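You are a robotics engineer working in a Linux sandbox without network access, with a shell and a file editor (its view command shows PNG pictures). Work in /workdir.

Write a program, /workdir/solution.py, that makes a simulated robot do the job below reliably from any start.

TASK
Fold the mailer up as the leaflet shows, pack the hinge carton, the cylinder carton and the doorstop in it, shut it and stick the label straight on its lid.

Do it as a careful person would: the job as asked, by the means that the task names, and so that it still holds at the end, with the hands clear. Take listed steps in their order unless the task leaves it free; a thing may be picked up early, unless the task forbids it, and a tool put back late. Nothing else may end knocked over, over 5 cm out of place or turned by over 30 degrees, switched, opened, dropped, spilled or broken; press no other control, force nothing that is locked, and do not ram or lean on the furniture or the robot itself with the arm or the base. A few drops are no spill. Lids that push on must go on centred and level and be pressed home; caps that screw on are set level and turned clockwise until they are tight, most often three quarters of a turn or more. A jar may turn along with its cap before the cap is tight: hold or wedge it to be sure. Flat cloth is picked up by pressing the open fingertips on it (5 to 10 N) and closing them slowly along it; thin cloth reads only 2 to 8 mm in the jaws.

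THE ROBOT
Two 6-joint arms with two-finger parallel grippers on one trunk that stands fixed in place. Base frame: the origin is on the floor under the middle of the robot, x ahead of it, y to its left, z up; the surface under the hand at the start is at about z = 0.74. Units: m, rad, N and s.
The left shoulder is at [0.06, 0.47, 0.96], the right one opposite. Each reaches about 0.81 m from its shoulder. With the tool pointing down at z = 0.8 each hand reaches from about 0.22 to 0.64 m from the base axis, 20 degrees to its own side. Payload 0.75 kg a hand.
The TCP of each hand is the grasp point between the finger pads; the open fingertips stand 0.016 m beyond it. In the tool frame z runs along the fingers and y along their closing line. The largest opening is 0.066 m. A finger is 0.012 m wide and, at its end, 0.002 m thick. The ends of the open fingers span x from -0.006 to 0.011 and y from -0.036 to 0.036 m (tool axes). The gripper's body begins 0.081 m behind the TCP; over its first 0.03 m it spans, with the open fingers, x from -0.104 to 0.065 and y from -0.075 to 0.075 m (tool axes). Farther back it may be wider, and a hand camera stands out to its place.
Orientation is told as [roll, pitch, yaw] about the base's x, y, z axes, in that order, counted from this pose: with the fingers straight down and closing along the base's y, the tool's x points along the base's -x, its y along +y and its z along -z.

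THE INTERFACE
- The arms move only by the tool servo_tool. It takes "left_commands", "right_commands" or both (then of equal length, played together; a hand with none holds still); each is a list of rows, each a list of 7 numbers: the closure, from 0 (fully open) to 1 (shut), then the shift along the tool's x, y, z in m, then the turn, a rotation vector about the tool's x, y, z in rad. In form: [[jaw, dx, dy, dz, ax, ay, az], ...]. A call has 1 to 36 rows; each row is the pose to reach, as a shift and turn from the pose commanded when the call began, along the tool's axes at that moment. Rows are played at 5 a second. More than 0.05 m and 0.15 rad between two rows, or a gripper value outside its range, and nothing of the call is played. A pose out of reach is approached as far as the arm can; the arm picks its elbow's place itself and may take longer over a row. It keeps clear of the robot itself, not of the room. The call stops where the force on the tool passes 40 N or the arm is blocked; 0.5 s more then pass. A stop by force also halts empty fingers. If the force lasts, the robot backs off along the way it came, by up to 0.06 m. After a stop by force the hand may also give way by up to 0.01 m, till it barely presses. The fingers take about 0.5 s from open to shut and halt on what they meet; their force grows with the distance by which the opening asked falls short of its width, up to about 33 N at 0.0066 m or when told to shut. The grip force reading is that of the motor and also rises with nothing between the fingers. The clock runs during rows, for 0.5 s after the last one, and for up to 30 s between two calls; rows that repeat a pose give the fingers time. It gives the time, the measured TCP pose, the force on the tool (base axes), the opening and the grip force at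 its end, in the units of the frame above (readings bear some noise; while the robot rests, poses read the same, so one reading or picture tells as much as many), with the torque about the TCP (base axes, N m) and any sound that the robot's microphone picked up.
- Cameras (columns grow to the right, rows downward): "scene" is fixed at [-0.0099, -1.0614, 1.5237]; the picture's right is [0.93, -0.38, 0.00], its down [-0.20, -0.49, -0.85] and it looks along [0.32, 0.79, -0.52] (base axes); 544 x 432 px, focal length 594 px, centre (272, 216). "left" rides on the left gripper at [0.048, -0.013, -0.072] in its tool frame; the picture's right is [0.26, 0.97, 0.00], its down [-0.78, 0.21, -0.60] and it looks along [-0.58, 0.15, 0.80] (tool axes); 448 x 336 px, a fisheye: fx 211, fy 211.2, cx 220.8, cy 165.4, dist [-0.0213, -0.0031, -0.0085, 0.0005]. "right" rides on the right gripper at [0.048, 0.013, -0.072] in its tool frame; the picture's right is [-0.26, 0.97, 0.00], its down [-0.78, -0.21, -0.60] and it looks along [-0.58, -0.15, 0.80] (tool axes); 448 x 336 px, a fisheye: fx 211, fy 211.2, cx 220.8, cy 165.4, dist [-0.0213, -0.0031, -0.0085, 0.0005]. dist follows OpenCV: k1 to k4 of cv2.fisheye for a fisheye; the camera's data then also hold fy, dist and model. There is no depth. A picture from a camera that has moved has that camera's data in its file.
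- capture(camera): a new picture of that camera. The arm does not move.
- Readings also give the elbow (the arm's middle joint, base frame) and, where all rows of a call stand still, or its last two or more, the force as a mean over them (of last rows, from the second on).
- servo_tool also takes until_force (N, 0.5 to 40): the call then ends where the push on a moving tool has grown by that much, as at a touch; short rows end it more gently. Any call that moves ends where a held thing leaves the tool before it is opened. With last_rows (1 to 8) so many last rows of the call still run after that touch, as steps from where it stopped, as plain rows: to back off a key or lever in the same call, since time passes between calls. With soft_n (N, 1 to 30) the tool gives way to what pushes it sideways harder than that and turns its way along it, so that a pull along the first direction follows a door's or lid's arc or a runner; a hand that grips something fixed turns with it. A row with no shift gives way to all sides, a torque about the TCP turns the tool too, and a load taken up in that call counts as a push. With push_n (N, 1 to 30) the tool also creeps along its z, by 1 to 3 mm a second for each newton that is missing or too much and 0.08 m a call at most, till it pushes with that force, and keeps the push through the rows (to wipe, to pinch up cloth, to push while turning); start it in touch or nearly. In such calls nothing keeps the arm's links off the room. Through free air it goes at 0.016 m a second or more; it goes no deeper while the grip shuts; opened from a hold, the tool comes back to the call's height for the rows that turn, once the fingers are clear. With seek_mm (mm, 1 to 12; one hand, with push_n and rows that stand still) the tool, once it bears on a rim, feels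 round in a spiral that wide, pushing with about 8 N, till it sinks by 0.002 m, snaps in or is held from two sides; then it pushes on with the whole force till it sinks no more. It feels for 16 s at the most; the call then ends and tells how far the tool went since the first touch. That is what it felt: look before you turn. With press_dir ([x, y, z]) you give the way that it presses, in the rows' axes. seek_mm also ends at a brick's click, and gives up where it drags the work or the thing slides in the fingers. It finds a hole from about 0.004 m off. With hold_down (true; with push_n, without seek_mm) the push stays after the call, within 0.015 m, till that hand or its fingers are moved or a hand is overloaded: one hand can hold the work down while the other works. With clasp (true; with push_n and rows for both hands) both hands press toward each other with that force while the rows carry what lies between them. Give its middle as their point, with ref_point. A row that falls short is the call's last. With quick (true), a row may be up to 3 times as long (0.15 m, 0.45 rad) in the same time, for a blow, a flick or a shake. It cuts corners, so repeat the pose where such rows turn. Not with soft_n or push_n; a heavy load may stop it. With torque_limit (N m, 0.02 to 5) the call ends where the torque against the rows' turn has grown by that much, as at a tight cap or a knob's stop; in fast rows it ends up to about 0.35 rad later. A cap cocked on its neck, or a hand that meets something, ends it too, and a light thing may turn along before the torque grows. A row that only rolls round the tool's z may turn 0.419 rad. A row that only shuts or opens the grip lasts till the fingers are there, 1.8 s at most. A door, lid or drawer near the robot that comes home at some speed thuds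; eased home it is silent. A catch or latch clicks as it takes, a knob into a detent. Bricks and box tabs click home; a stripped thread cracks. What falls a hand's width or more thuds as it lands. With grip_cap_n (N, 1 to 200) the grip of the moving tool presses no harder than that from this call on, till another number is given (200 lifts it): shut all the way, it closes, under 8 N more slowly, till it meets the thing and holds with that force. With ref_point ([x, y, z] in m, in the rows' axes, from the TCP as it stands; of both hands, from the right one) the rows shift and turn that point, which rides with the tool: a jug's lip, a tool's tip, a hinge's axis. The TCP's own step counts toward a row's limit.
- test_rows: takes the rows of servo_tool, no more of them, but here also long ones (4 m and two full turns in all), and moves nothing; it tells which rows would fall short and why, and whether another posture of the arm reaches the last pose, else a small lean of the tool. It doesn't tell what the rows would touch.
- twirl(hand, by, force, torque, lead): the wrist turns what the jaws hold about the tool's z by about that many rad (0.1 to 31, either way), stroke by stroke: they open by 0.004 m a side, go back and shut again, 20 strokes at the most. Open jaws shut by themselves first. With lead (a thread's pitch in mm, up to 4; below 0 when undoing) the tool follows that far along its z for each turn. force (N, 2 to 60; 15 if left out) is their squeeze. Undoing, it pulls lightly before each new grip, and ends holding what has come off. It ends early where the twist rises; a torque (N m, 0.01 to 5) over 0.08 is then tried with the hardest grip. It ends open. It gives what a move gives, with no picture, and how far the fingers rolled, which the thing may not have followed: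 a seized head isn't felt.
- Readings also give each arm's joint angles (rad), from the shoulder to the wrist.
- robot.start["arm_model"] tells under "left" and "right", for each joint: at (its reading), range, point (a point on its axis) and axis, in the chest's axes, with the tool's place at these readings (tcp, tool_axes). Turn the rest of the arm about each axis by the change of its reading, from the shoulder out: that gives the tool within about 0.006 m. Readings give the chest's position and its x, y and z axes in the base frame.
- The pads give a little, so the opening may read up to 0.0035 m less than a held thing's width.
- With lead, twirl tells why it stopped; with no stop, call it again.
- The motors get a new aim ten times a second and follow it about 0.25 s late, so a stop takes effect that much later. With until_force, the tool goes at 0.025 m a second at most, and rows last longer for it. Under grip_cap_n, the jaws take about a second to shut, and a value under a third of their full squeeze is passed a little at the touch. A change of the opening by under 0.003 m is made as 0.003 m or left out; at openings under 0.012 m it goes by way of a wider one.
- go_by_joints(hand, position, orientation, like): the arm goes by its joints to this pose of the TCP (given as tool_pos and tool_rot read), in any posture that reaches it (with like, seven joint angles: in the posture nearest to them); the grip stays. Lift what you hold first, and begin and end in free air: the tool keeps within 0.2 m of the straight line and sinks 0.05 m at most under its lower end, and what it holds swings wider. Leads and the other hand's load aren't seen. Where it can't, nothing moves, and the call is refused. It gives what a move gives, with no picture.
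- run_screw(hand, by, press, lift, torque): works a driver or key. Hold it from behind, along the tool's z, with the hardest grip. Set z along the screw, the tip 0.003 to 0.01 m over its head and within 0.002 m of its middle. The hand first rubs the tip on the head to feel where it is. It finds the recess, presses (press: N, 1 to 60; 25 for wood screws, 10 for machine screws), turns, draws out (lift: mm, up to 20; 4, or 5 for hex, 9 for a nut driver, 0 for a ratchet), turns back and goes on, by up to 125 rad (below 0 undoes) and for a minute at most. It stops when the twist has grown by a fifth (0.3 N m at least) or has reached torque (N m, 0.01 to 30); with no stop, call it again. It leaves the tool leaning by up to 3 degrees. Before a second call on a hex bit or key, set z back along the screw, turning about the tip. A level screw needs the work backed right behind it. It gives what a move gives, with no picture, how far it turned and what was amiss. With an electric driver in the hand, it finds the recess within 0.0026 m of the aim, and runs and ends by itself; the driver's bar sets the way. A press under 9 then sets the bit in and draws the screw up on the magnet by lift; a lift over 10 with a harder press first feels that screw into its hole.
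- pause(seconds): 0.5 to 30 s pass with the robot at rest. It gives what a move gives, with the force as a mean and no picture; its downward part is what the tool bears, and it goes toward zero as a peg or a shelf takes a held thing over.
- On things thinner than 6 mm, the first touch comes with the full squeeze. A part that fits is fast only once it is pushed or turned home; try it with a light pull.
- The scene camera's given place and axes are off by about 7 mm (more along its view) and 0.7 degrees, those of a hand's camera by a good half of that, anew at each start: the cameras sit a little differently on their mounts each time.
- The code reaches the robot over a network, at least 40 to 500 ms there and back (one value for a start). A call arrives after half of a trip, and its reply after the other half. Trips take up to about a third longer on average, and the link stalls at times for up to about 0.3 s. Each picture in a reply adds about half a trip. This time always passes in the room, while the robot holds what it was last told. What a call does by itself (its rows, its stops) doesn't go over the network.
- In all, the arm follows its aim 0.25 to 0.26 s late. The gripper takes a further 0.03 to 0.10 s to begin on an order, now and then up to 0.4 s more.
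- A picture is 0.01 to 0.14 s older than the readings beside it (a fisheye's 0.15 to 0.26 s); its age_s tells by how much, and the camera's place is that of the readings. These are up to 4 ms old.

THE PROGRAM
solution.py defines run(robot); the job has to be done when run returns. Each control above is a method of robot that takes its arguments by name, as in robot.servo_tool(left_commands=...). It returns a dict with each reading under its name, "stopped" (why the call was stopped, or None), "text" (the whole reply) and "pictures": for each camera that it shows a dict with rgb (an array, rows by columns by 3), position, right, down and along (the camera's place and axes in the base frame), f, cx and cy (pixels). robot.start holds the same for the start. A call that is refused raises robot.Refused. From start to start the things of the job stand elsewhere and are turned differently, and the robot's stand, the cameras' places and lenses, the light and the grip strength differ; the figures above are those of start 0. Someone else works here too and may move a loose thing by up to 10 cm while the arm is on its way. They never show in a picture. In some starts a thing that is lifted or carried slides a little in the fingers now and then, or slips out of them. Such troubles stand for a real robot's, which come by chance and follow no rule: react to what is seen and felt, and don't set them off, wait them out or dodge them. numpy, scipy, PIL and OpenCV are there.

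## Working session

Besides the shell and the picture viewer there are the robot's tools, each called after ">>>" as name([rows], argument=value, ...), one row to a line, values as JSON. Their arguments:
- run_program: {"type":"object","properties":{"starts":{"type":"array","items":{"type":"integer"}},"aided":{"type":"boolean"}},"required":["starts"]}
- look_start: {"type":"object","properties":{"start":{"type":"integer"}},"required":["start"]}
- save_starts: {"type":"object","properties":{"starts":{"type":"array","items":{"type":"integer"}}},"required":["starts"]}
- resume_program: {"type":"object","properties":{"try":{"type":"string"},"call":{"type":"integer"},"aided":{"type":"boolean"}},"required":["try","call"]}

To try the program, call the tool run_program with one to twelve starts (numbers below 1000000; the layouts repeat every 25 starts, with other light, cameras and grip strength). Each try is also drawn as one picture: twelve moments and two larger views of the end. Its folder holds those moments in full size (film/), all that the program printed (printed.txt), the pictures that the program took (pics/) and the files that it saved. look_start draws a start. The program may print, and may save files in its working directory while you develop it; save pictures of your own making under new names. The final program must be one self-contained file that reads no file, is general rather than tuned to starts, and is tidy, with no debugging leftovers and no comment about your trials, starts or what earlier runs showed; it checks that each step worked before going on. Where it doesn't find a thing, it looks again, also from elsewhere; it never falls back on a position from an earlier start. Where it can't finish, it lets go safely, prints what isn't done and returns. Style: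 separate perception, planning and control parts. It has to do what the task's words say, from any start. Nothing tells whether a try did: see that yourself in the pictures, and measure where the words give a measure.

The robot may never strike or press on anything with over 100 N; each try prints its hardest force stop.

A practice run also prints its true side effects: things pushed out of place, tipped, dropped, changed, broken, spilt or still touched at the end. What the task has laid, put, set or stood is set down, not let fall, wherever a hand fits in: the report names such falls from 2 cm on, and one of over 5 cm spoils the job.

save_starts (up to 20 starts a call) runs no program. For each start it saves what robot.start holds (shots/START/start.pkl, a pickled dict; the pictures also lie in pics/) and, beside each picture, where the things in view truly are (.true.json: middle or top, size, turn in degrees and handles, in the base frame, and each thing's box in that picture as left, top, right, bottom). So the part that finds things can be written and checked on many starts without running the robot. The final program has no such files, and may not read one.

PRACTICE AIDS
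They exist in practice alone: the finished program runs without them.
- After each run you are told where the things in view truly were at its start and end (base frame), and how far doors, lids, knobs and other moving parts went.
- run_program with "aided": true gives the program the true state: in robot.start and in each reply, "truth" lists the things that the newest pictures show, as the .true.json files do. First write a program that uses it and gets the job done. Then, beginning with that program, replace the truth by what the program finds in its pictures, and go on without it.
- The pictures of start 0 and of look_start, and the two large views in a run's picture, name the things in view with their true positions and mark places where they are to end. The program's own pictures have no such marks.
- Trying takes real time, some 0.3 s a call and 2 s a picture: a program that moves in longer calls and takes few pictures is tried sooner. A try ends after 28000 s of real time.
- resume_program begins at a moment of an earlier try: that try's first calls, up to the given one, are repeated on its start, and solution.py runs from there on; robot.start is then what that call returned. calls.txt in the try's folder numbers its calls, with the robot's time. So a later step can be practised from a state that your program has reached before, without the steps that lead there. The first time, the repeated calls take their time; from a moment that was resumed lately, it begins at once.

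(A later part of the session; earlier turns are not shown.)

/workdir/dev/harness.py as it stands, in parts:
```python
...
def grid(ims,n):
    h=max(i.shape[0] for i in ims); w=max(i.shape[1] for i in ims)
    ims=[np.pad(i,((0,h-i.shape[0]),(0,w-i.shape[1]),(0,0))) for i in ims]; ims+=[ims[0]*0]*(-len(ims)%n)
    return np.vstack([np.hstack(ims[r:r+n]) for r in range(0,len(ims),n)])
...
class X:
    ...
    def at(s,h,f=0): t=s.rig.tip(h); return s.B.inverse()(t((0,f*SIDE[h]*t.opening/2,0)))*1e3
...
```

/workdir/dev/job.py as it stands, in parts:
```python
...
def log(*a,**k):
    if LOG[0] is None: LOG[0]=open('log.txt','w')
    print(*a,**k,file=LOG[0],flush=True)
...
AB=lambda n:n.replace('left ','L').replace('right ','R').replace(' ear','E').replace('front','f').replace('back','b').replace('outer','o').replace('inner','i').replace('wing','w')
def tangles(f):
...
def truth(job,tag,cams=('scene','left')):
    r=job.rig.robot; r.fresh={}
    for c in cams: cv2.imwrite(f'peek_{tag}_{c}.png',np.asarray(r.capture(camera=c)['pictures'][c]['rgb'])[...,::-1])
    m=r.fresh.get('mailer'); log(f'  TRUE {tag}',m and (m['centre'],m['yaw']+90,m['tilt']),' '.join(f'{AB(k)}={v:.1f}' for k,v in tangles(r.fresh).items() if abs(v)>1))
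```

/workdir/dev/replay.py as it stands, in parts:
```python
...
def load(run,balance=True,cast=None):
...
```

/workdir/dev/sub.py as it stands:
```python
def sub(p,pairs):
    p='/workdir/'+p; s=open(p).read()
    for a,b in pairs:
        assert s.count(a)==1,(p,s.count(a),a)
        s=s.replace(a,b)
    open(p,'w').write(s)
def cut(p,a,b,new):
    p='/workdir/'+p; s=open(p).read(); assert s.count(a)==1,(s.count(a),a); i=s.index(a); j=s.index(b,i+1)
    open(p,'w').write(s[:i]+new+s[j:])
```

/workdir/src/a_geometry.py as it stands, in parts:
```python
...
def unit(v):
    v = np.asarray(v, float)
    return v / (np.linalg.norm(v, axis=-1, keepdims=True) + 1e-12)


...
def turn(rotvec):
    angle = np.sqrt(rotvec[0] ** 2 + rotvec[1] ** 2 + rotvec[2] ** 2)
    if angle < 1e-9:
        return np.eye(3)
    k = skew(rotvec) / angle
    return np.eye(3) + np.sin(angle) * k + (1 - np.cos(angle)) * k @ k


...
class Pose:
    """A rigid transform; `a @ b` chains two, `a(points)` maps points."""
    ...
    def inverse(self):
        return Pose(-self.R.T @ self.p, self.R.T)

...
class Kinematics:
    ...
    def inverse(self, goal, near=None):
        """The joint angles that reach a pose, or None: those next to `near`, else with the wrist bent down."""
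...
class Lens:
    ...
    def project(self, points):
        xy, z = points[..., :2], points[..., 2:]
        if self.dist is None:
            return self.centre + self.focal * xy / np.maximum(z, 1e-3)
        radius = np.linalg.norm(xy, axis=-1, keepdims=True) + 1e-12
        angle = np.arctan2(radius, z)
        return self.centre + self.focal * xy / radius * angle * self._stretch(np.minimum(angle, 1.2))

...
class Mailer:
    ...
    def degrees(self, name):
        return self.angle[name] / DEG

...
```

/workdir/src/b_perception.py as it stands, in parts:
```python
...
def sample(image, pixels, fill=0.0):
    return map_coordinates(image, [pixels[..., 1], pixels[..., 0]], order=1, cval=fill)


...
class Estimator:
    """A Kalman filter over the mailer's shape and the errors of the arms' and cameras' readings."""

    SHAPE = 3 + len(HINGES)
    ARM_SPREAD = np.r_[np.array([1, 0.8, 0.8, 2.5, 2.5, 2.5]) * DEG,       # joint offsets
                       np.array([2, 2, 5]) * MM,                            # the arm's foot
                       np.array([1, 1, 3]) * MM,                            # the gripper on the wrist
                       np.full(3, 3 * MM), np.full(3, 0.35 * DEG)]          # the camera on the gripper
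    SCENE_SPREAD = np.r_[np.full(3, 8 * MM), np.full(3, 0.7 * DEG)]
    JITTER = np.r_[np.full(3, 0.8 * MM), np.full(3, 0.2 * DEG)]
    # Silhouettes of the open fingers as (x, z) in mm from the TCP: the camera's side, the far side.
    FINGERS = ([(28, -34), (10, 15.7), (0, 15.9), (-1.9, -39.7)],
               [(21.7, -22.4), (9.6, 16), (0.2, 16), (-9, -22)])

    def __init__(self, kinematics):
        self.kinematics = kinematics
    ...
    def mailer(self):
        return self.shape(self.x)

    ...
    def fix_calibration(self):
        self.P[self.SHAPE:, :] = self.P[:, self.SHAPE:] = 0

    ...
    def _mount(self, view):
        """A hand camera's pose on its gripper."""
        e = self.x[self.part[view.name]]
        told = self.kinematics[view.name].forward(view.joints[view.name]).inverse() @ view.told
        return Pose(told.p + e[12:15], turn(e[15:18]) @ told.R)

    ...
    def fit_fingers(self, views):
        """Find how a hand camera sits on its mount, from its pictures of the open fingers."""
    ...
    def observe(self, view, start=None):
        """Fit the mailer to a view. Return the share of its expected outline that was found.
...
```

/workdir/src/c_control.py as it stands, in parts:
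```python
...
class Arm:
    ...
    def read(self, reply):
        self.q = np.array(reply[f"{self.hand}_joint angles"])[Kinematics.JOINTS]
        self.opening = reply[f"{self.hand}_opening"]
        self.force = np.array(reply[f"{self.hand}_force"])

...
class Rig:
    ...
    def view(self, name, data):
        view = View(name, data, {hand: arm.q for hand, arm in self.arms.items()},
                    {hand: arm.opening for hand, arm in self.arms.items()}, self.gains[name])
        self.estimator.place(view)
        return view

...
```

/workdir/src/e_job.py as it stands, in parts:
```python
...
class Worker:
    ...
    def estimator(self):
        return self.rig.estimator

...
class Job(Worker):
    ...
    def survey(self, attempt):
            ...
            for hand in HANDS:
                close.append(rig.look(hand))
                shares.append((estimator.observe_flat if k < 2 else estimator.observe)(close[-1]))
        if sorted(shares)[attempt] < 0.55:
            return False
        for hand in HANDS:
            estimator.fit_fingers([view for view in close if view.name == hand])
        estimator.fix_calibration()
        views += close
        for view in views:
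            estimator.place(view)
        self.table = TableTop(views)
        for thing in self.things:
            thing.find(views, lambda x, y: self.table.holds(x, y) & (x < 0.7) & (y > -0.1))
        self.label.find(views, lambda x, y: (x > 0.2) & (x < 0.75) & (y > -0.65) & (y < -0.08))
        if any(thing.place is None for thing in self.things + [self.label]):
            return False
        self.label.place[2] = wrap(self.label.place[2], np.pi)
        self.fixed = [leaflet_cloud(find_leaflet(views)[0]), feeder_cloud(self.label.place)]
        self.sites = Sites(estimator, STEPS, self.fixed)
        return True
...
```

View /tmp/o.png

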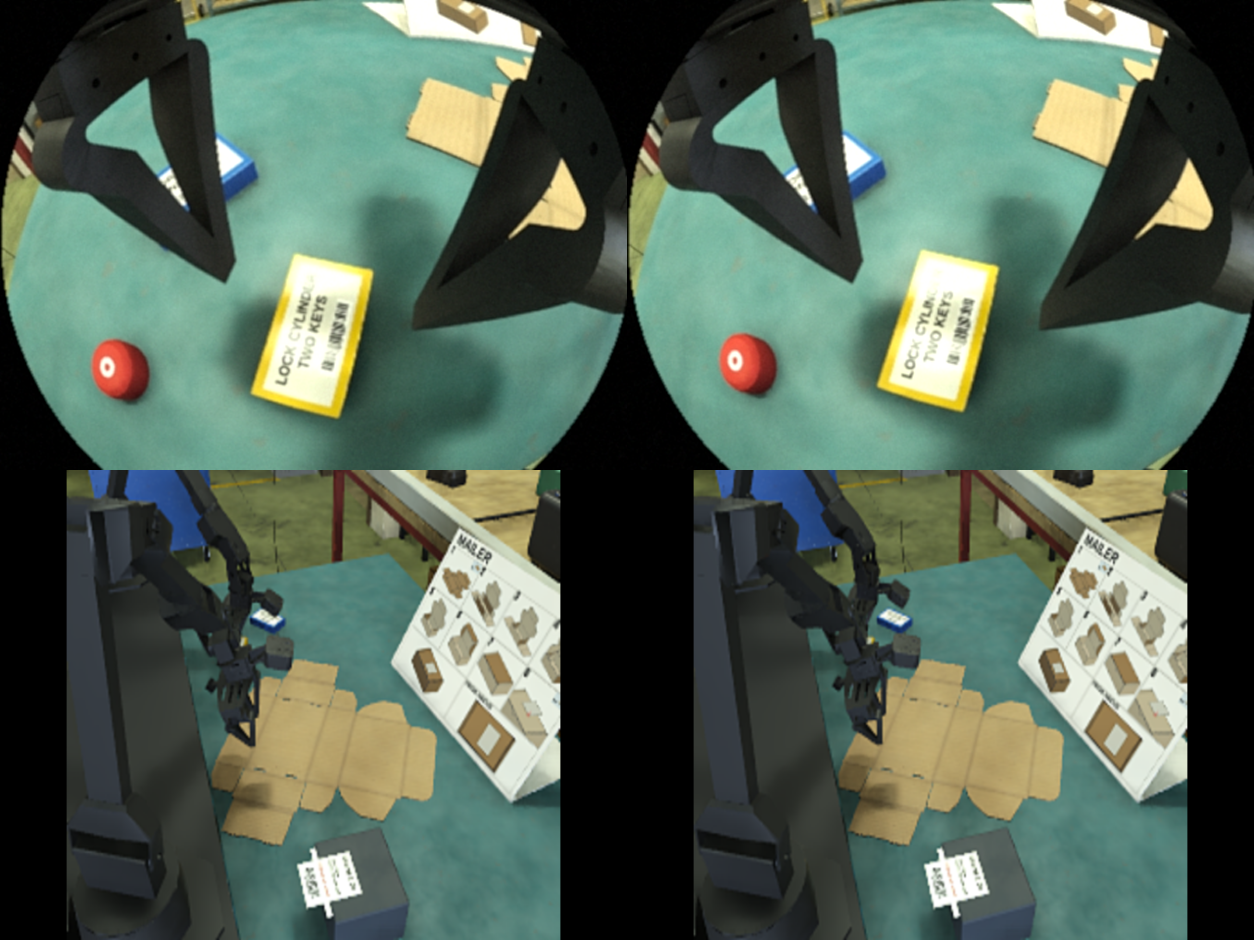

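```bash
cd /tmp && cat > /tmp/t.py <<'E'
import sys; sys.path.insert(0,'/workdir/dev')
from job import *
for r in sorted(glob.glob('/workdir/runs/095_start*')):
    job,n=pickle.load(open(r+'/ck_1.pkl','rb'))
    felt=re.findall(r'felt (\w)\w+ (\S+)',open(r+'/log.txt').read())[:4]
    print(r[-3:],felt)
    for h in HANDS:
        e=job.estimator.x[job.estimator.part[h]]; print('    ',h[0],e[:6]/DEG,e[6:9]*1e3,e[9:12]*1e3,e[12:15]*1e3,e[15:]/DEG)
E
python /tmp/t.py; sed -n '/    def fit_fingers/,/    def observe_flat/p' /workdir/src/b_perception.py; grep -n "^CALIBRATION" -A3 /workdir/src/d_planning.py
```

```text
126 [('r', '-1.0'), ('l', '0.0'), ('r', '-0.4'), ('l', '-0.1')]
     l [ 0.3 -0.   0.1  1.4 -1.4  0.3] [-0.5  0.1  0.6] [-0.6 -0.1 -0.3] [0.5 0.2 1.3] [-0.1 -0.1  0.3]
     r [-1.7 -0.1  0.1  3.   2.5  3.6] [ 0.5 -0.   1.3] [-0.6 -0.  -0.4] [ 1.1 -3.8  0.5] [-0.1 -0.1 -0. ]
128 []
     l [ 1.3  0.6  0.2 -4.  -1.6 -1.1] [-0.2 -1.9  9.1] [ 0.6  0.9 -6. ] [-6.4 -0.3 11.2] [-0.1  0.3 -0.8]
     r [ 0.7  0.7 -0.2 -3.5 -0.9  2.6] [0.1 2.  2.4] [ 0.1  1.1 -1.2] [10.7  5.  -1.6] [ 0.2 -0.6  0.6]
132 [('r', '-0.6'), ('l', '0.2'), ('r', '0.3'), ('l', '-0.9')]
     l [ 0.7  0.6  0.  -3.8 -0.   3. ] [ 0.  -1.9  3.1] [-1.1 -0.5 -1.3] [-4.4  1.5  5.5] [ 0.  -0.   0.4]
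     r [ 1.   0.4 -0.4 -1.3 -0.9  2.6] [-0.1  1.8  2. ] [-0.5  0.2 -0.2] [ 0.3  3.2 -5.7] [ 0.2 -0.1 -0.3]
135 [('r', '-1.2'), ('l', '-1.3'), ('r', '0.3'), ('l', '-0.5')]
     l [ 0.2  0.6 -0.2 -1.4  0.5 -3.2] [ 0.2 -2.   3.7] [-0.7 -0.2  0.1] [-3.6  3.3  2.4] [-0.3 -0.3  0.5]
     r [ 0.9  0.4 -0.1 -1.6 -1.3  0.5] [-0.2  2.   3.2] [-0.9 -0.   0.5] [-0.7  1.6 -1.3] [ 0.4 -0.  -0.1]
136 [('l', '-0.8'), ('r', '-0.8'), ('r', '0.0'), ('l', '-0.6')]
     l [-1.5  0.4 -0.4  2.1  1.   3.4] [ 0.7 -1.9  2.7] [-1.  -0.   0.2] [ 0.4  1.3 -1.5] [-0.2 -0.1  0.3]
     r [ 1.3  0.2  0.3 -3.1 -3.2 -0.7] [-0.7  2.   2.4] [-0.6  0.2 -0.1] [ 2.1  0.7 -1.1] [ 0.3 -0.2  0.3]
137 [('r', '-0.0'), ('l', '-1.9'), ('r', '-0.4'), ('l', '-0.4')]
     l [ 1.4  0.3  0.2 -4.9 -0.  -2.9] [-0.4 -2.2  3. ] [-1.4 -0.7  0. ] [-6.2 -1.4  2.4] [-0.2  0.   0.1]
     r [-0.3  0.6 -0.4  0.6  0.6  1.8] [0.4 2.1 1.3] [-1.   0.9 -1. ] [-1.2 -2.1  2.2] [ 0.3 -0.2 -0.2]
139 [('r', '-0.7'), ('l', '-1.0'), ('r', '0.2'), ('l', '0.7')]
     l [ 0.1  0.2 -0.3  0.3 -0.   2.8] [ 0.2 -1.4  1.4] [-1.4 -0.1  0.3] [-5.5 -0.4  6.6] [ 0.  -0.2  0.1]
     r [ 0.9  0.4 -0.4 -1.6 -1.6 -0. ] [-0.2  1.5  1.6] [ 0.2  0.4 -0.5] [-3.4  2.1  4.6] [ 0.   0.3 -0. ]
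141 [('r', '-1.1'), ('l', '-0.5'), ('l', '-0.7'), ('r', '-0.1')]
     l [ 0.8  0.3 -0.1 -1.1 -1.3 -0.3] [-0.3 -0.9  1.5] [-0.7 -0.  -0.5] [ 4.3  2.9 -1.8] [-0.2  0.1  0. ]
     r [-0.4  0.3 -0.1  1.2 -0.7  1. ] [0.3 0.9 2.9] [-0.3  0.4 -1.2] [-0.2  2.5  5.3] [-0.2 -0.1 -0.2]
142 [('r', '-1.5'), ('l', '-0.2'), ('r', '0.1'), ('l', '-0.5')]
     l [-0.8  0.2  0.2  1.9 -1.1 -0.4] [ 0.1 -1.5  3.1] [-1.  -0.4  0.4] [ 2.2 -1.   2.1] [-0.2 -0.2 -0.3]
     r [-0.2  0.3  0.1 -0.5 -0.7  2.8] [-0.2  1.5  2.7] [-0.6  0.7 -0.9] [-2.4 -0.5  2.9] [ 0.1  0.  -0.3]
144 [('r', '-0.8'), ('l', '-2.3'), ('l', '-0.0'), ('r', '-0.4')]
     l [ 0.5  0.1 -0.4  1.  -2.2  1.8] [-0.5 -0.1  0.7] [-0.5 -0.7 -0.4] [2.2 2.  1.1] [-0.2 -0.4 -0. ]
     r [-1.6  0.1 -0.2  3.5  0.6 -3.6] [0.5 0.1 1.9] [ 0.6  0.6 -0.2] [3.2 2.4 2.2] [-0.1  0.2  0.2]
145 [('r', '-0.6'), ('l', '-0.3'), ('r', '-0.8'), ('l', '-0.7')]
     l [-0.5  0.2  0.1  1.6 -1.  -1.7] [ 0.1 -1.   1.9] [-0.1 -0.  -0. ] [ 2.4 -3.6 -1.3] [ 0.1  0.  -0.4]
     r [-0.2  0.2  0.  -0.1  0.3 -1.3] [-0.   1.   2.6] [ 0.1  0.7 -1.2] [ 8.   1.9 -3.4] [-0.1  0.   0.1]
148 [('r', '0.2'), ('l', '-0.6'), ('r', '0.4'), ('l', '-0.4')]
     l [ 0.8  0.5 -0.4 -1.6 -1.4 -1.7] [ 0.  -2.5  2. ] [-1.1 -0.5  0.3] [0.5 3.4 3.2] [-0.3 -0.2  0.4]
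     r [ 0.8  0.6 -0.7 -3.9  1.5 -1.5] [-0.   2.5  1.8] [-0.7  1.4  0.1] [-0.5 -2.1  3.2] [ 0.2  0.2 -0.5]
    def fit_fingers(self, views):
        """Find how a hand camera sits on its mount, from its pictures of the open fingers."""
        view = views[0]
        image = gaussian_filter(np.max([v.rgb.max(2) for v in views], 0).clip(0, 130), 0.6)
        shifts = np.mgrid[-22:22.1:0.5, -22:22.1:0.5].reshape(2, -1).T
        for outline, side in zip(self.FINGERS, (-SIDE[view.name], SIDE[view.name])):
            mount = self._mount(view)
            corners = np.array([(x, side * 32.7, z) for x, z in outline]) * MM
            pixels = view.lens.project(mount.inverse()(corners))
            points, normals = [], []
            for a, b in zip(pixels[:-1], pixels[1:]):
                length, along = np.linalg.norm(b - a), unit(b - a)
                normal = np.array([-along[1], along[0]])
                normal *= np.sign(normal @ (a + b - pixels[0] - pixels[-1]))
                for point in a + np.arange(1.5, length - 1, 1.5)[:, None] * along:
                    if np.linalg.norm(point - pixels[1]) < 35:
                        points.append(point)
                        normals.append(normal)
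            places, normals = shifts[:, None] + np.array(points), np.array(normals) * 0.7
            shift = shifts[(sample(image, places + normals) - sample(image, places - normals)).mean(1).argmax()]
            end = corners[1:3].mean(0)
            H, first = np.zeros((2, len(self.x))), self.part[view.name].start + 12
            for k, d in enumerate(np.eye(6) * 1e-5):
                moved = Pose(mount.p + d[:3], turn(d[3:]) @ mount.R)
                H[:, first + k] = (view.lens.project(moved.inverse()(end))
                                   - view.lens.project(mount.inverse()(end))) / 1e-5
            gain = self.P @ H.T @ np.linalg.inv(H @ self.P @ H.T + np.eye(2) * 0.6 ** 2)
            self.x, self.P = self.x + gain @ shift, self.P - gain @ H @ self.P

    def observe(self, view, start=None):
        """Fit the mailer to a view. Return the share of its expected outline that was found.
        `start` is a first guess of the camera's error, as a shift and a turn."""
        n = self.SHAPE
        A = np.vstack([np.eye(len(self.x))[:n], self.place(view)])
        S = A @ self.P @ A.T + np.diag(np.r_[np.full(n, 1e-10), self.JITTER ** 2])
        prior, camera = np.linalg.inv(S), view.pose
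        z, fitted = np.zeros(n + 6), S
        if start is not None:
            z[n:] = start
        for loose in (1.0, 0.6, 0.35, 0.2, 0.1, 0.0, 0.0):
            mailer = self.shape(self.x[:n] + z[:n])
            view.pose = Pose(camera.p + z[n:n + 3], turn(z[n + 3:]) @ camera.R)
            edges = Edges(mailer, view)
            if len(edges.index) < 12:
                view.pose = camera
                return 0.0
            J = edges.slopes(mailer, view)
            spread = np.sqrt(((J @ (S * loose ** 2 + fitted * (loose < 1))) * J).sum(1))
            reach = (2.5 * spread + 2.5).clip(0, 8 + 24 * loose)
            offset, weight = edges.search(view, reach)
            scale, step = np.maximum(reach / 4, 0.8), np.zeros(n + 6)
            for _ in range(6):
                miss = offset - J @ step
                w = weight / (1 + (miss / scale / 1.5) ** 2) ** 2 / (2.5 * scale) ** 2
                fitted = np.linalg.inv(J.T @ (J * w[:, None]) + prior)
                step = fitted @ (J.T @ (w * offset) - prior @ z)
            z = z + step
        self.edges, self.found = edges, (weight > 0.2) & (np.abs(miss) < 1.6)
        share = self.found[edges.outline].sum() / (edges.outline.sum() + 5)
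        if share > 0.4:
            gain = self.P @ A.T @ prior
            self.x, self.P = self.x + gain @ z, self.P - gain @ (S - fitted) @ gain.T
        else:
            view.pose = camera
        return share

    def search(self, views, shift, spin):
        """Find the mailer afresh by its silhouette, when it may have moved too far for `observe`."""
        shape = Mailer((0, 0, 0), self.mailer.angle)
        outlines = [outline - EZ * TABLE_Z for outline in shape.outlines()]

        def overlap(place):
            base = on_table(*place)
            return sum(view.overlap([base(outline) for outline in outlines]) for view in views)

        self.expect_place(climb(overlap, self.x[:3], np.array([shift, shift, spin]), 8, 36), 6 * MM, 2 * DEG)

    def scan(self, views, shapes, expected):
        """Try some sets of angles (degrees) for creases, and keep the one that the views bear out best."""
        def likeness(angles):
            mailer = self.mailer.folded(angles)
            total = -min(sum(abs(angle - expected.degrees(name)) for name, angle in angles.items()) / 10, 2.5)
            for view in views:
                edges = Edges(mailer, view, RIM.moved_by[:, [HINGES.index(name) for name in angles]].any(1))
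                total += (edges.strength(view, np.arange(-2.5, 2.6, 0.5)).max(1) - 0.3).sum()
                total += view.overlap(mailer.outlines()) / 60
            return total

        self.expect(max(shapes, key=likeness), 4)

    def scan_side(self, views, hand, expected):
        """Find how far a side stands up and how far its end is curled; the first crease of the curl gives first."""
        self.scan(views, [{f"{hand} outer": outer, f"{hand} top": min(curl, top), f"{hand} inner": max(curl - top, 0)}
                          for outer in range(0, 91, 10) for curl in range(0, 181, 12) for top in [45 + (curl > 140) * 36]], expected)

    def refit(self, views, doubtful, loose, reach):
        """Fit the mailer anew after it has been handled, and may have slid by up to `reach`. `doubtful` lists the
        angles that some creases may have; `loose` names those that may have given a little. Return the share found."""
        expected = self.mailer
        for hand in HANDS:
            if f"{hand} inner" in doubtful:
                self.scan_side(views, hand, expected)
        self.search(views, reach, reach * 6)
        self.loosen(creases={**dict.fromkeys(loose, 6), **dict.fromkeys(doubtful, 12)})
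        for view in views:
            self.observe(view)
        for name, angles in doubtful.items():
            self.scan(views, [{name: angle} for angle in angles], expected)
        self.loosen(0.003, DEG, dict.fromkeys(loose, 3))
        return np.mean([self.observe(view) for view in views])

    def observe_flat(self, view):
279:CALIBRATION = [at(point, leaning(*lean)) for point, lean in (
280-    ((0, 170, 170), (0, 0, -20)), ((-20, 160, 110), (-60, 30, -90)), ((20, 150, 100), (-90, 30, -20)),
281-    ((90, 130, 110), (-30, 25, -140)), ((-50, 140, 80), (0, 15, 10)))]
282-VIEWPOINTS = [at((-45, 150, 160), leaning(-70, 15, -60)), at((-60, 190, 120), leaning(-60, 30, -40)),
```

```bash
cd /tmp && cat /workdir/dev/replay.py | head -40; ls /workdir/runs/095_start128/pics | head -40; cat > /tmp/t.py <<'E'
import sys; sys.path.insert(0,'/workdir/dev')
from job import *
views,prior,est,who,ok=pickle.load(open('/workdir/runs/095_start128/obs_0073.pkl','rb'))
ims=[]
for v in views:
    fs=sorted(glob.glob(f'/workdir/runs/095_start128/pics/*_{v.name}.png'))[3:8]
    mx=np.max([cv2.imread(f).max(2) for f in fs],0).clip(0,130)
    S=4
    for base in (cv2.cvtColor((mx*1.9).astype(np.uint8),cv2.COLOR_GRAY2BGR),):
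        im=cv2.resize(base,None,fx=S,fy=S,interpolation=cv2.INTER_CUBIC)
        for col,E in (((0,0,255),est),((0,255,0),Estimator(est.kinematics))):
            for outline,side in zip(est.FINGERS,(-SIDE[v.name],SIDE[v.name])):
                px=v.lens.project(E._mount(v).inverse()(np.array([(x,side*32.7,z) for x,z in outline])*MM))
                cv2.polylines(im,[((px+.5)*S).astype(np.int32)],False,col,1)
        ims.append(im[60*S:200*S,110*S:340*S])
cv2.imwrite('/tmp/o.png',grid(ims,1))
E
python /tmp/t.py
```

```text
"""dev: rebuild the survey's views of a run from its pictures"""
import sys,json; sys.path.insert(0,'/workdir/dev')
from job import *
import job as J
J.log=lambda *a,**k:None
def pic(f):
    d=json.load(open(f[:-4]+'.json')); d['rgb']=cv2.imread(f)[...,::-1]; return d
def told(d): return Pose(d['position'],Rotation.from_matrix(np.column_stack([d['right'],d['down'],d['along']])).as_matrix())
def truth(s):
    T={}
    for f in glob.glob(f'/workdir/shots/{200+s%25}/pics/*.true.json'):
        t=json.load(open(f))
        for x in (t['things'] if isinstance(t,dict) else t): T[short(x['name'])]=x
    return T
def load(run,balance=True,cast=None):
    D=f'/workdir/runs/{run}'; j0=pickle.load(open(D+'/ck_0.pkl','rb'))[0]
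    job=pickle.load(open(next(f for f in (D+'/ck_0a.pkl',D+'/ck_1.pkl') if os.path.exists(f)),'rb'))[0]
    P={n:[pic(f) for f in sorted(glob.glob(D+f'/pics/*_{n}.png'))[:8]] for n in ('scene','left','right')}
    if cast:
        for n in P:
            for d in P[n]: d['rgb']=(d['rgb']*cast[n]).clip(0,255)
    Q={}
    for h in HANDS:
        K=j0.rig.arms[h].kinematics; q=j0.rig.arms[h].q; M=K.forward(q).inverse()@told(P[h][0])
        Q[h]=[K.postures(t.p,t.R) for t in (told(d)@M.inverse() for d in P[h])]
    views=[]
    for k in range(8):
        for n in (('scene',) if k==0 else ())+HANDS:
            v=View(n,P[n][k],{h:Q[h][k] for h in HANDS},dict(left=.066,right=.066),colour_gains(P[n][0]['rgb']) if balance else 1.0)
            job.estimator.place(v); views.append(v)
    return job,views
if __name__=='__main__':
  for run in sys.argv[1:] or sorted(os.path.basename(d) for d in glob.glob('/workdir/runs/07[45]*')):
    job,views=load(run); T=truth(int(run.split('start')[1])); out=[]; top=TableTop(views)
    for t in job.things+[job.label]:
        t.place=None
        sh=t.find(views,(lambda x,y:(x>.2)&(x<.75)&(y>-.65)&(y<-.08)) if t.name=='label' else top.holds)
        out.append(f"{sh:.2f}"+(str(np.round(np.r_[t.place[:2]*1e3-np.array(T[t.name]['centre'][:2])*1e3,wrap(t.place[2]-(T[t.name]['yaw']+90*(t.name=='label'))*DEG,np.pi)/DEG*(not t.round)]).astype(int)) if t.place is not None and t.name in T else '-'))
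    print(run,*out,flush=True)
000_left.json
000_left.png
000_right.json
000_right.png
000_scene.json
000_scene.png
002_left.json
002_left.png
003_right.json
003_right.png
006_left.json
006_left.png
007_right.json
007_right.png
009_left.json
009_left.png
010_right.json
010_right.png
013_left.json
013_left.png
014_right.json
014_right.png
016_left.json
016_left.png
017_right.json
017_right.png
020_left.json
020_left.png
021_right.json
021_right.png
024_left.json
024_left.png
025_right.json
025_right.png
029_left.json
029_left.png
039_left.json
039_left.png
049_left.json
049_left.png
```

View /tmp/o.png

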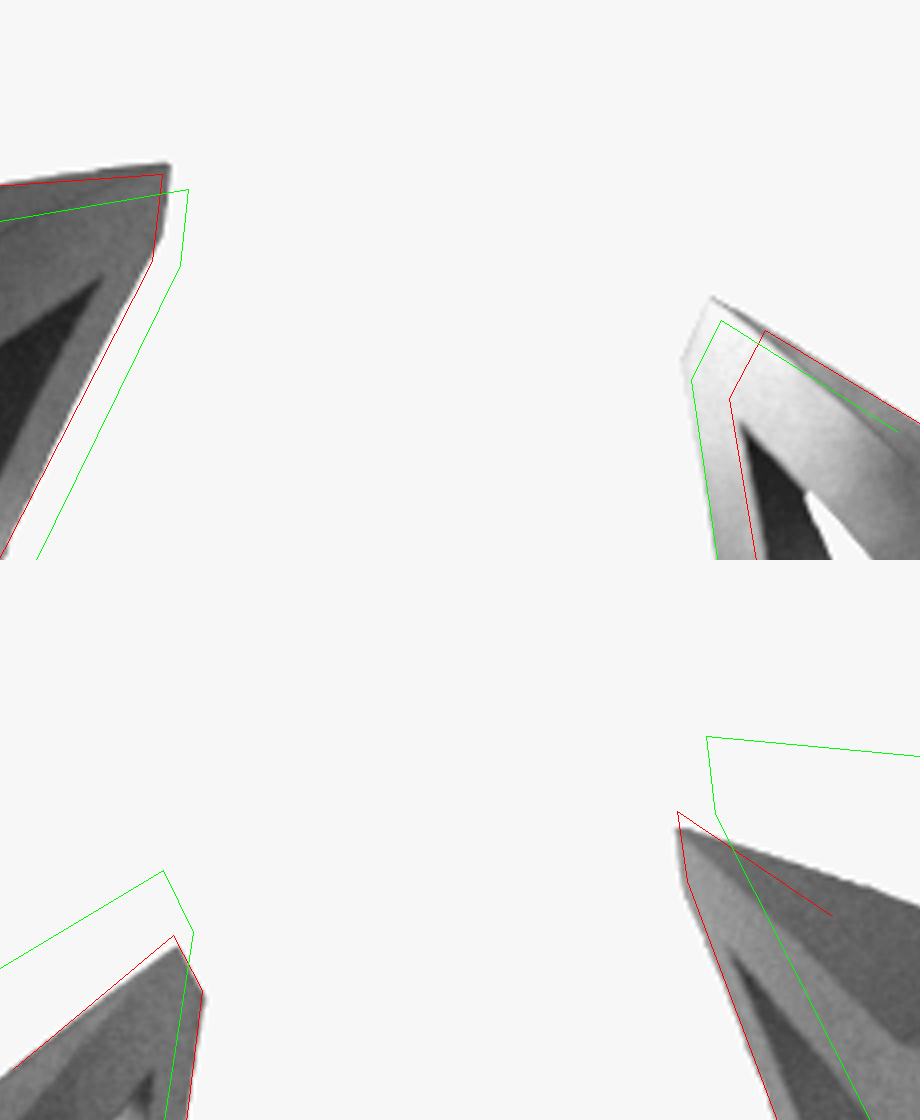

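```bash
cd /workdir && python - <<'E'
import sys; sys.path.insert(0,'dev')
from sub import *
cut('src/b_perception.py','    def fit_fingers(self, views):','    def observe(self, view, start=None):','''    def fit_fingers(self, views):
        """Find how a hand camera sits on its mount, from its pictures of the open fingers: roughly, then finely."""
        image = gaussian_filter(np.mean([view.rgb.max(2).clip(0, 120) for view in views], 0), 0.6)
        for reach, noise in ((30, 3.0), (7, 0.6)):
            for outline, side in zip(self.FINGERS, (-1, 1)):
                corners = np.array([(x, side * SIDE[views[0].name] * 32.7, z) for x, z in outline]) * MM
                self._fit_finger(views[0], image, corners, reach, noise)

    def _fit_finger(self, view, image, corners, reach, noise):
        mount = self._mount(view)
        pixels = view.lens.project(mount.inverse()(corners))
        points, normals = [], []
        for a, b in zip(pixels[:-1], pixels[1:]):
            length, along = np.linalg.norm(b - a), unit(b - a)
            normal = np.array([-along[1], along[0]])
            normal *= np.sign(normal @ (a + b - pixels[0] - pixels[-1]))
            for point in a + np.arange(1.5, length - 1, 1.5)[:, None] * along:
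                if np.linalg.norm(point - pixels[1]) < 35:
                    points.append(point)
                    normals.append(normal)
        shifts = np.mgrid[-1:1:61j, -1:1:61j].reshape(2, -1).T * reach
        places, normals = shifts[:, None] + np.array(points), np.array(normals) * (0.5 + reach / 30)
        shift = shifts[(sample(image, places + normals) - sample(image, places - normals)).mean(1).argmax()]
        end = corners[1:3].mean(0)
        H, first = np.zeros((2, len(self.x))), self.part[view.name].start + 12
        for k, d in enumerate(np.eye(6) * 1e-5):
            moved = Pose(mount.p + d[:3], turn(d[3:]) @ mount.R)
            H[:, first + k] = (view.lens.project(moved.inverse()(end)) - view.lens.project(mount.inverse()(end))) / 1e-5
        gain = self.P @ H.T @ np.linalg.inv(H @ self.P @ H.T + np.eye(2) * noise ** 2)
        self.x, self.P = self.x + gain @ shift, self.P - gain @ H @ self.P

''')
sub('src/b_perception.py',[("np.full(3, 3 * MM), np.full(3, 0.35 * DEG)]          #","np.full(3, 4 * MM), np.full(3, 0.35 * DEG)]          #")])
sub('src/e_job.py',[("""        for hand in HANDS:
            estimator.fit_fingers([view for view in close if view.name == hand])
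        estimator.fix_calibration()
        views += close
""","""        views += close
        for hand in HANDS:
            estimator.fit_fingers([view for view in views if view.name == hand])
        estimator.fix_calibration()
""")])
E
cat dev/sub.py; cd /tmp; cat > /tmp/t.py <<'E'
import sys; sys.path.insert(0,'/workdir/dev')
from replay import *
ims=[]
for D in sorted(glob.glob('/workdir/runs/0[79][45]_start*')):
    run=os.path.basename(D)
    try: job,views=load(run)
    except Exception as e: continue
    est=job.estimator; new=Estimator(est.kinematics); out=run
    for h in HANDS:
        vs=[v for v in views if v.name==h]; new.fit_fingers(vs); v=vs[0]; S=2
        im=cv2.resize(cv2.cvtColor((np.mean([v.rgb.max(2).clip(0,120) for v in vs],0)*2).astype(np.uint8),cv2.COLOR_GRAY2BGR),None,fx=S,fy=S,interpolation=cv2.INTER_CUBIC); P=[]
        for col,E in (((0,0,255),est),((0,255,0),new)):
            for outline,side in zip(est.FINGERS,(-SIDE[v.name],SIDE[v.name])):
                px=v.lens.project(E._mount(v).inverse()(np.array([(x,side*32.7,z) for x,z in outline])*MM)); P.append(px[1:3].mean(0))
                cv2.polylines(im,[((px+.5)*S).astype(np.int32)],False,col,1)
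        d=max(np.linalg.norm(P[0]-P[2]),np.linalg.norm(P[1]-P[3])); out+=f' {h[0]} {d:.1f} {new.x[new.part[h]][12:15]*1e3}'
        if d>1.3: im=im[70*S:190*S,110*S:340*S].copy(); cv2.putText(im,run+h,(5,20),0,.6,(255,0,0),2); ims.append(im)
    print(out)
cv2.imwrite('/tmp/o.png',grid(ims[:9],3))
E
python /tmp/t.py
```

```text
def sub(p,pairs):
    p='/workdir/'+p; s=open(p).read()
    for a,b in pairs:
        assert s.count(a)==1,(p,s.count(a),a)
        s=s.replace(a,b)
    open(p,'w').write(s)
def cut(p,a,b,new):
    p='/workdir/'+p; s=open(p).read(); assert s.count(a)==1,(s.count(a),a); i=s.index(a); j=s.index(b,i+1)
    open(p,'w').write(s[:i]+new+s[j:])
074_start1 l 0.8 [ 3.3 -1.9 -1.7] r 1.9 [-6.8  2.7  3.7]
074_start14 l 0.2 [ 1.3 -0.9  0.2] r 0.9 [ 5.7  2.2 -2.9]
074_start17 l 1.2 [0.2 2.5 5.5] r 0.5 [ 0.8 -2.5  0.1]
074_start18 l 1.2 [-1.5  1.9  3.4] r 0.7 [ 4.1 -1.7 -0.3]
074_start2 l 2.5 [ 3.1 -0.4  0.8] r 4.1 [ 3.5  3.3 -7.6]
074_start20 l 0.9 [-2.6 -3.2  1.5] r 2.1 [ 2.3 -1.6 -0.2]
074_start22 l 0.8 [ 3.5 -2.6 -3.2] r 1.5 [ 4.2 -3.2  3.1]
074_start23 l 0.6 [ 4.1  2.  -1.5] r 2.8 [-6.2  0.7  3.9]
074_start4 l 0.9 [ 0.   1.6 -1. ] r 1.3 [-1.3  3.4  2.1]
074_start9 l 1.7 [-3.4  8.5  7.3] r 1.1 [ 2.7 -2.4 -2.4]
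075_start103 l 1.7 [-1.6  1.4 -1.7] r 0.2 [-1.1 -3.1  2. ]
075_start105 l 1.5 [ 2.8  3.  -2.9] r 1.8 [-3.6  2.   2.8]
075_start106 l 0.1 [-4.1  0.5  3.6] r 0.8 [-3.9  0.8  2.9]
075_start107 l 1.8 [-2.7  1.2  7.5] r 2.8 [ 2.2 -0.1  1.3]
075_start108 l 2.4 [-5.7  1.   7.9] r 1.4 [-0.7  1.7  0.7]
075_start111 l 1.6 [ 3.1 -1.2 -4.3] r 0.5 [-3.1  2.   1.9]
075_start112 l 1.3 [ 0.2 -1.1  0.9] r 2.2 [-1.4  1.5 -1.3]
075_start114 l 0.8 [ 3.5 -2.9 -2.8] r 0.7 [-0.2  2.4 -3.8]
075_start115 l 1.3 [ 4.6 -1.4 -3.8] r 2.1 [-6.  -2.9  4.4]
075_start116 l 1.6 [ 5.8 -3.3 -2.2] r 0.3 [-6.8 -2.1  4.1]
075_start119 l 1.0 [ 0.2  0.3 -3.9] r 1.2 [-1.2  1.5 -1.4]
075_start124 l 1.0 [2.3 1.8 1.9] r 0.6 [ 7.6  3.  -8.7]
095_start126 l 1.5 [-0.1  0.6  1.1] r 1.1 [ 0.5 -3.6  0.2]
095_start128 l 15.2 [-2.   2.4  0.1] r 2.1 [11.   3.7 -2.9]
095_start132 l 1.8 [-4.6  0.6  4.9] r 1.5 [ 1.   3.1 -6.2]
095_start135 l 1.6 [-3.3  3.8  2.2] r 0.8 [-0.6  1.3 -1.5]
095_start136 l 1.4 [-0.1  1.9 -2. ] r 1.6 [ 2.7  0.4 -2. ]
095_start137 l 1.1 [-6.2 -0.9  1.7] r 1.3 [-1.6 -2.8  1.9]
095_start139 l 1.2 [-6.   0.1  6.4] r 1.2 [-2.6  2.   5.3]
095_start141 l 0.2 [ 4.5  3.1 -2. ] r 0.6 [-0.4  2.9  5.2]
095_start142 l 1.7 [ 1.4 -0.1  1.2] r 2.4 [-2.6 -0.1  1.3]
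095_start144 l 3.0 [1.8 0.9 0.4] r 0.6 [3.5 2.5 2. ]
095_start145 l 0.6 [ 2.4 -3.2 -1.1] r 1.0 [ 8.3  1.9 -4.4]
095_start148 l 1.4 [-0.1  3.8  2.5] r 1.2 [-0.9 -1.9  3.8]
```

View /tmp/o.png

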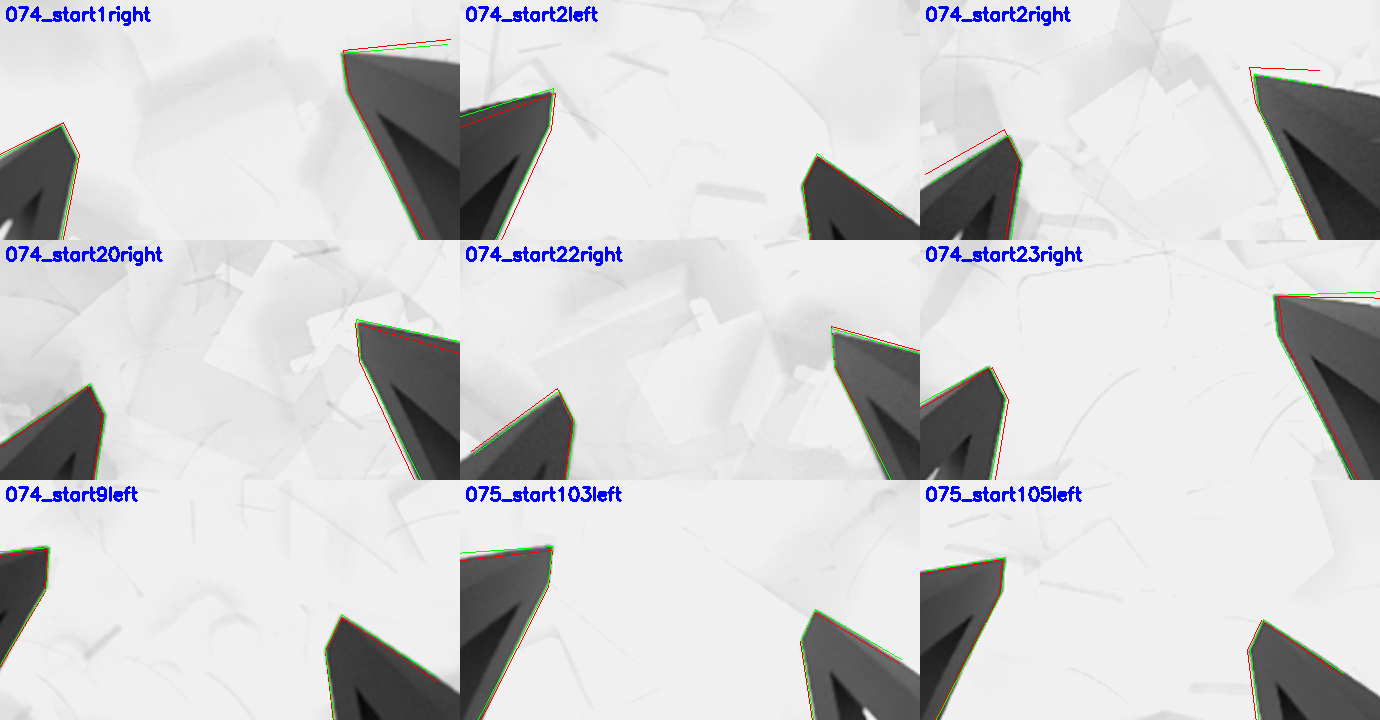

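```bash
cd /tmp && cat > /tmp/t.py <<'E'
import sys; sys.path.insert(0,'/workdir/dev')
from job import *
for D in sorted(glob.glob('/workdir/runs/095_start*')):
    L=open(D+'/log.txt').read()
    for m in list(re.finditer(r'\[(\d+)\] clamp_walls:556',L))[:2]:
        n=int(m.group(1)); views,prior,est,who,ok=pickle.load(open(f'{D}/obs_{n:04d}.pkl','rb'))
        A=tangles(views[0].truth); rest=L[m.end():]; rest=rest[:rest.index('roll_left_side:573')]
        pre=re.findall(r'clamp_walls:552\S+ r (at.*)',L[:m.start()])[-1]
        sq=re.findall(r'roll:5(?:18|20|22)\S+ l at\[(.*?)\] off\[(.*?)\] o(\S+)',rest)
        print(D[-3:],n,'est f%.1f b%.1f'%(est.mailer.degrees('front'),est.mailer.degrees('back')),' '.join(f'{AB(k)}={v:.1f}' for k,v in A.items() if abs(v)>1 and 'wing' not in k),'|',pre,'| click' if 'click' in rest else '| NO',len(re.findall('roll:525',rest)))
        print('      ',[(a.split(),b.split(),c) for a,b,c in sq].__repr__().replace("'",'').replace(',',''))
E
python /tmp/t.py; sed -n '/^class Panel/,$p' /workdir/src/a_geometry.py | head -110
```

```text
126 264 est f88.0 b91.9 RfE=87.5 RbE=88.0 Li=1.2 f=88.4 b=90.8 Ltop=1.2 | at[ -5. -69.  64.] off[ 5.  4. 14.] o58.1 Fz12 | click 2
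       [([-7. 113. 106.] [-0. 3. 1.] 7.0) ([-7. 86. 22.] [-0. -0. 2.] 34.9) ([-7. 98. 22.] [-0. -2. 5.] 8.3)]
132 238 est f87.2 b92.8 RfE=88.2 RbE=88.8 Li=1.3 f=87.9 b=92.2 Ltop=1.3 | at[ -3. -69.  64.] off[ 7.  4. 14.] o58.8 Fz9 | NO 0
       [([-2. 126. 105.] [5. 16. 0.] 5.6) ([1. 132. 100.] [-0. 1. -1.] 24.4)]
135 262 est f88.0 b91.3 RfE=87.6 RbE=94.2 Li=1.2 f=88.5 b=90.8 Ltop=1.1 | at[ -3. -69.  65.] off[ 7.  5. 16.] o58.1 Fz8 | click 2
       [([-6. 111. 107.] [1. 1. 2.] 8.5) ([-4. 85. 25.] [3. -2. 5.] 36.0) ([-3. 97. 23.] [4. -3. 6.] 8.5)]
136 308 est f87.3 b90.2 RfE=85.8 RbE=84.8 Li=1.3 f=87.3 b=89.5 Ltop=5.7 | at[ -1. -72.  64.] off[ 9.  2. 12.] o58.6 Fz8 | click 4
       [([-8. 112. 105.] [-1. 2. -0.] 8.4) ([-5. 83. 28.] [2. -3. 8.] 36.7) ([-8. 92. 22.] [-1. -8. 5.] 19.2)]
137 306 est f86.5 b90.7 RfE=88.7 RbE=94.8 Li=1.3 f=86.8 b=89.5 Ltop=1.2 | at[ -2. -71.  63.] off[ 7.  3. 12.] o57.2 Fz11 | click 4
       [([-7. 110. 108.] [0. 0. 2.] 7.2) ([-4. 84. 28.] [3. -3. 8.] 34.9) ([-5. 92. 25.] [2. -8. 8.] 20.5)]
139 285 est f87.3 b92.3 RfE=88.6 RbE=94.1 Li=1.3 f=88.4 b=91.5 Ltop=1.2 | at[ -3. -68.  62.] off[ 7.  5. 12.] o57.7 Fz14 | NO 9
       [([-7. 111. 106.] [0. 1. 1.] 7.0) ([-7. 86. 23.] [0. -1. 3.] 34.0) ([-7. 97. 18.] [0. -3. 1.] 8.3)]
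139 319 est f86.5 b89.3 RfE=80.7 RbE=91.3 f=87.6 Ltop=37.8 b=92.2 Li=68.6 | at[ -5. -69.  63.] off[ 4.  5. 13.] o57.5 Fz9 | NO 9
       [([-6. 79. 50.] [1. 1. 0.] 55.2) ([-4. 84. 23.] [3. -3. 3.] 35.6) ([-9. 95. 17.] [-2. -5. -0.] 8.5)]
141 284 est f87.0 b90.6 RfE=86.1 RbE=89.2 Li=1.2 f=87.6 b=89.4 Ltop=1.2 | at[ -0. -71.  64.] off[ 9.  3. 13.] o56.4 Fz10 | click 3
       [([-6. 112. 106.] [1. 2. 1.] 7.0) ([-5. 86. 25.] [2. -1. 5.] 34.8) ([-6. 93. 24.] [1. -6. 7.] 18.6)]
142 264 est f87.2 b92.5 RfE=86.9 RbE=90.4 Li=1.2 f=88.0 b=90.6 Ltop=1.2 | at[ -3. -69.  65.] off[ 7.  5. 15.] o56.8 Fz11 | click 2
       [([-7. 112. 106.] [-0. 2. 0.] 8.6) ([-5. 85. 24.] [2. -2. 4.] 34.5) ([-4. 96. 23.] [3. -3. 6.] 8.6)]
144 279 est f87.3 b93.5 RfE=86.1 RbE=89.8 Li=1.2 b=92.0 f=87.6 Ltop=1.2 | at[ -3. -72.  62.] off[ 7.  2. 11.] o59.2 Fz9 | click 2
       [([-5. 111. 107.] [2. 1. 2.] 8.5) ([-7. 81. 25.] [0. -5. 5.] 35.9) ([-7. 87. 26.] [-0. -13. 9.] 8.5)]
145 298 est f89.8 b91.3 RfE=82.6 RbE=85.6 Li=1.3 f=87.6 b=90.6 Ltop=1.2 | at[ -3. -71.  62.] off[ 6.  3. 12.] o57.2 Fz5 | click 2
       [([-5. 112. 104.] [2. 2. -1.] 7.9) ([-2. 85. 25.] [5. -2. 5.] 34.5) ([-2. 96. 24.] [4. -4. 7.] 8.6)]
148 284 est f87.1 b90.6 RfE=84.5 RbE=87.5 Li=1.3 b=90.3 f=87.1 Ltop=5.0 | at[ -2. -73.  64.] off[ 8.  1. 15.] o58.7 Fz-0 | click 2
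       [([-6. 114. 105.] [1. 4. -0.] 7.4) ([-4. 86. 22.] [3. -1. 2.] 34.0) ([-4. 96. 21.] [3. -4. 4.] 8.5)]
class Panel:
    """One stiff piece of the blank. It is described as it lies flat, in the mailer's frame:
    the origin under the middle of the floor, x toward the lid, y to the left."""

    def __init__(self, name, parent, hinge, outward, outline):
        self.name, self.parent = name, parent
        self.outward = np.array([*outward, 0.0])
        self.pivot = np.array([*hinge, 0.0]) * MM + EZ * CARD / 2
        self.axis = np.cross(self.outward, EZ)
        flat = np.array(outline, np.float32)
        hull = cv2.convexHull(flat, clockwise=False)[:, 0].astype(float) * MM
        along = unit(np.roll(hull, -1, 0) - hull)
        self.normals = np.column_stack([along[:, 1], -along[:, 0]])
        self.offsets = (self.normals * hull).sum(1)
        self.corners = np.column_stack([hull, np.full(len(hull), CARD / 2)])
        grid = np.mgrid[-0.126:0.3:0.014, -0.238:0.24:0.014, CARD / 2:CARD].reshape(3, -1).T
        rim = [np.linspace(a, b, int(np.linalg.norm(b - a) / 0.01) + 1, endpoint=False)
               for a, b in zip(self.corners, np.roll(self.corners, -1, 0))]
        self.outline = np.vstack([side[::4] for side in rim])
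        self.cloud = np.vstack(rim + [grid[self.outside_by(grid) < -0.004]])

    def outside_by(self, flat_points):
        """How far points of the panel's plane lie outside its outline."""
        return (flat_points[..., :2] @ self.normals.T - self.offsets).max(-1)


def make_panels():
    def both(half):
        return half + [(x, -y) for x, y in half]

    panels = [
        Panel("floor", None, (0, 0), (0, 0), both([(-61.5, 103.2), (61.5, 103.2)])),
        Panel("front", "floor", (-61.5, 0), (-1, 0), both([(-61.5, 100), (-124.5, 100)])),
        Panel("back", "floor", (61.5, 0), (1, 0), both([(61.5, 100), (124.7, 100)])),
        Panel("lid", "back", (124.7, 0), (1, 0), both([(124.7, 92), (244.3, 92)])),
        Panel("tuck", "lid", (244.3, 0), (1, 0),
              both([(244.3, 87), (278, 87), (289, 84), (297, 76), (300, 65)]))]
    ear = [(65, 100), (65, 152), (68.5, 155.4), (107.4, 155.4), (120.5, 132.6), (122.8, 100)]
    wing = [(127, 92), (128, 100), (131.5, 108.5), (137.5, 116.5), (145.5, 123.7),
            (162.6, 136.3), (177.5, 145), (218.5, 145), (237, 92)]
    for hand, s in SIDE.items():
        def add(part, parent, hinge, outline):
            panels.append(Panel(f"{hand} {part}", parent, (0, s * hinge), (0, s),
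                                [(x, s * y) for x, y in outline]))

        def band(x0, y0, x1, y1):
            return [(-x0, y0), (x0, y0), (x1, y1), (-x1, y1)]

        add("front ear", "front", 100, [(-x, y) for x, y in ear])
        add("back ear", "back", 100, ear)
        add("outer", "floor", 103.2, band(62.5, 103.2, 62.5, 166.4))
        add("top", f"{hand} outer", 166.4, band(58.3, 166.4, 58.3, 173.3))
        add("inner", f"{hand} top", 173.3, band(58.3, 173.3, 55.3, 232.6))
        add("wing", "lid", 92, wing)
    return {panel.name: panel for panel in panels}


PANELS = make_panels()


class Mailer:
    """The mailer's shape: where its floor lies and how far each crease is folded."""

    def __init__(self, place, angles):
        self.place = np.array(place, float)
        self.angle = dict(angles)
        self.base = on_table(*self.place)
        self.frame = {"floor": self.base}
        for name in HINGES:
            panel = PANELS[name]
            self.frame[name] = self.frame[panel.parent] @ about(panel.pivot, panel.axis * self.angle[name])

    def folded(self, changes):
        """The same mailer with some creases at other angles (in degrees)."""
        return Mailer(self.place, {**self.angle, **{k: v * DEG for k, v in changes.items()}})

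    def degrees(self, name):
        return self.angle[name] / DEG

    def hinge(self, name):
        return self.frame[name](PANELS[name].pivot), self.frame[name].R @ PANELS[name].axis

    def corners(self, name):
        return self.frame[name](PANELS[name].corners)

    def outlines(self):
        return [self.frame[name](panel.outline) for name, panel in PANELS.items()]

    def cloud(self):
        return np.vstack([self.frame[name](panel.cloud) for name, panel in PANELS.items()])

    def cast(self, origin, rays):
        """For each panel (rows) and ray (columns), the distance at which the ray meets it."""
        hits = np.full((len(PANELS), len(rays)), np.inf)
        for row, (name, panel) in enumerate(PANELS.items()):
            frame = self.frame[name]
            start, way = frame.R.T @ (origin - frame.p), rays @ frame.R
            face = CARD if start[2] > CARD / 2 else 0.0
            reach = (face - start[2]) / np.where(np.abs(way[:, 2]) < 1e-9, 1e-9, way[:, 2])
            inside = (reach > 0) & (panel.outside_by(start + way * reach[:, None]) < 0)
            hits[row, inside] = reach[inside]
        return hits


def carried_by(name):
    """The creases that move a panel."""
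    return [] if name == "floor" else [name] + carried_by(PANELS[name].parent)
```

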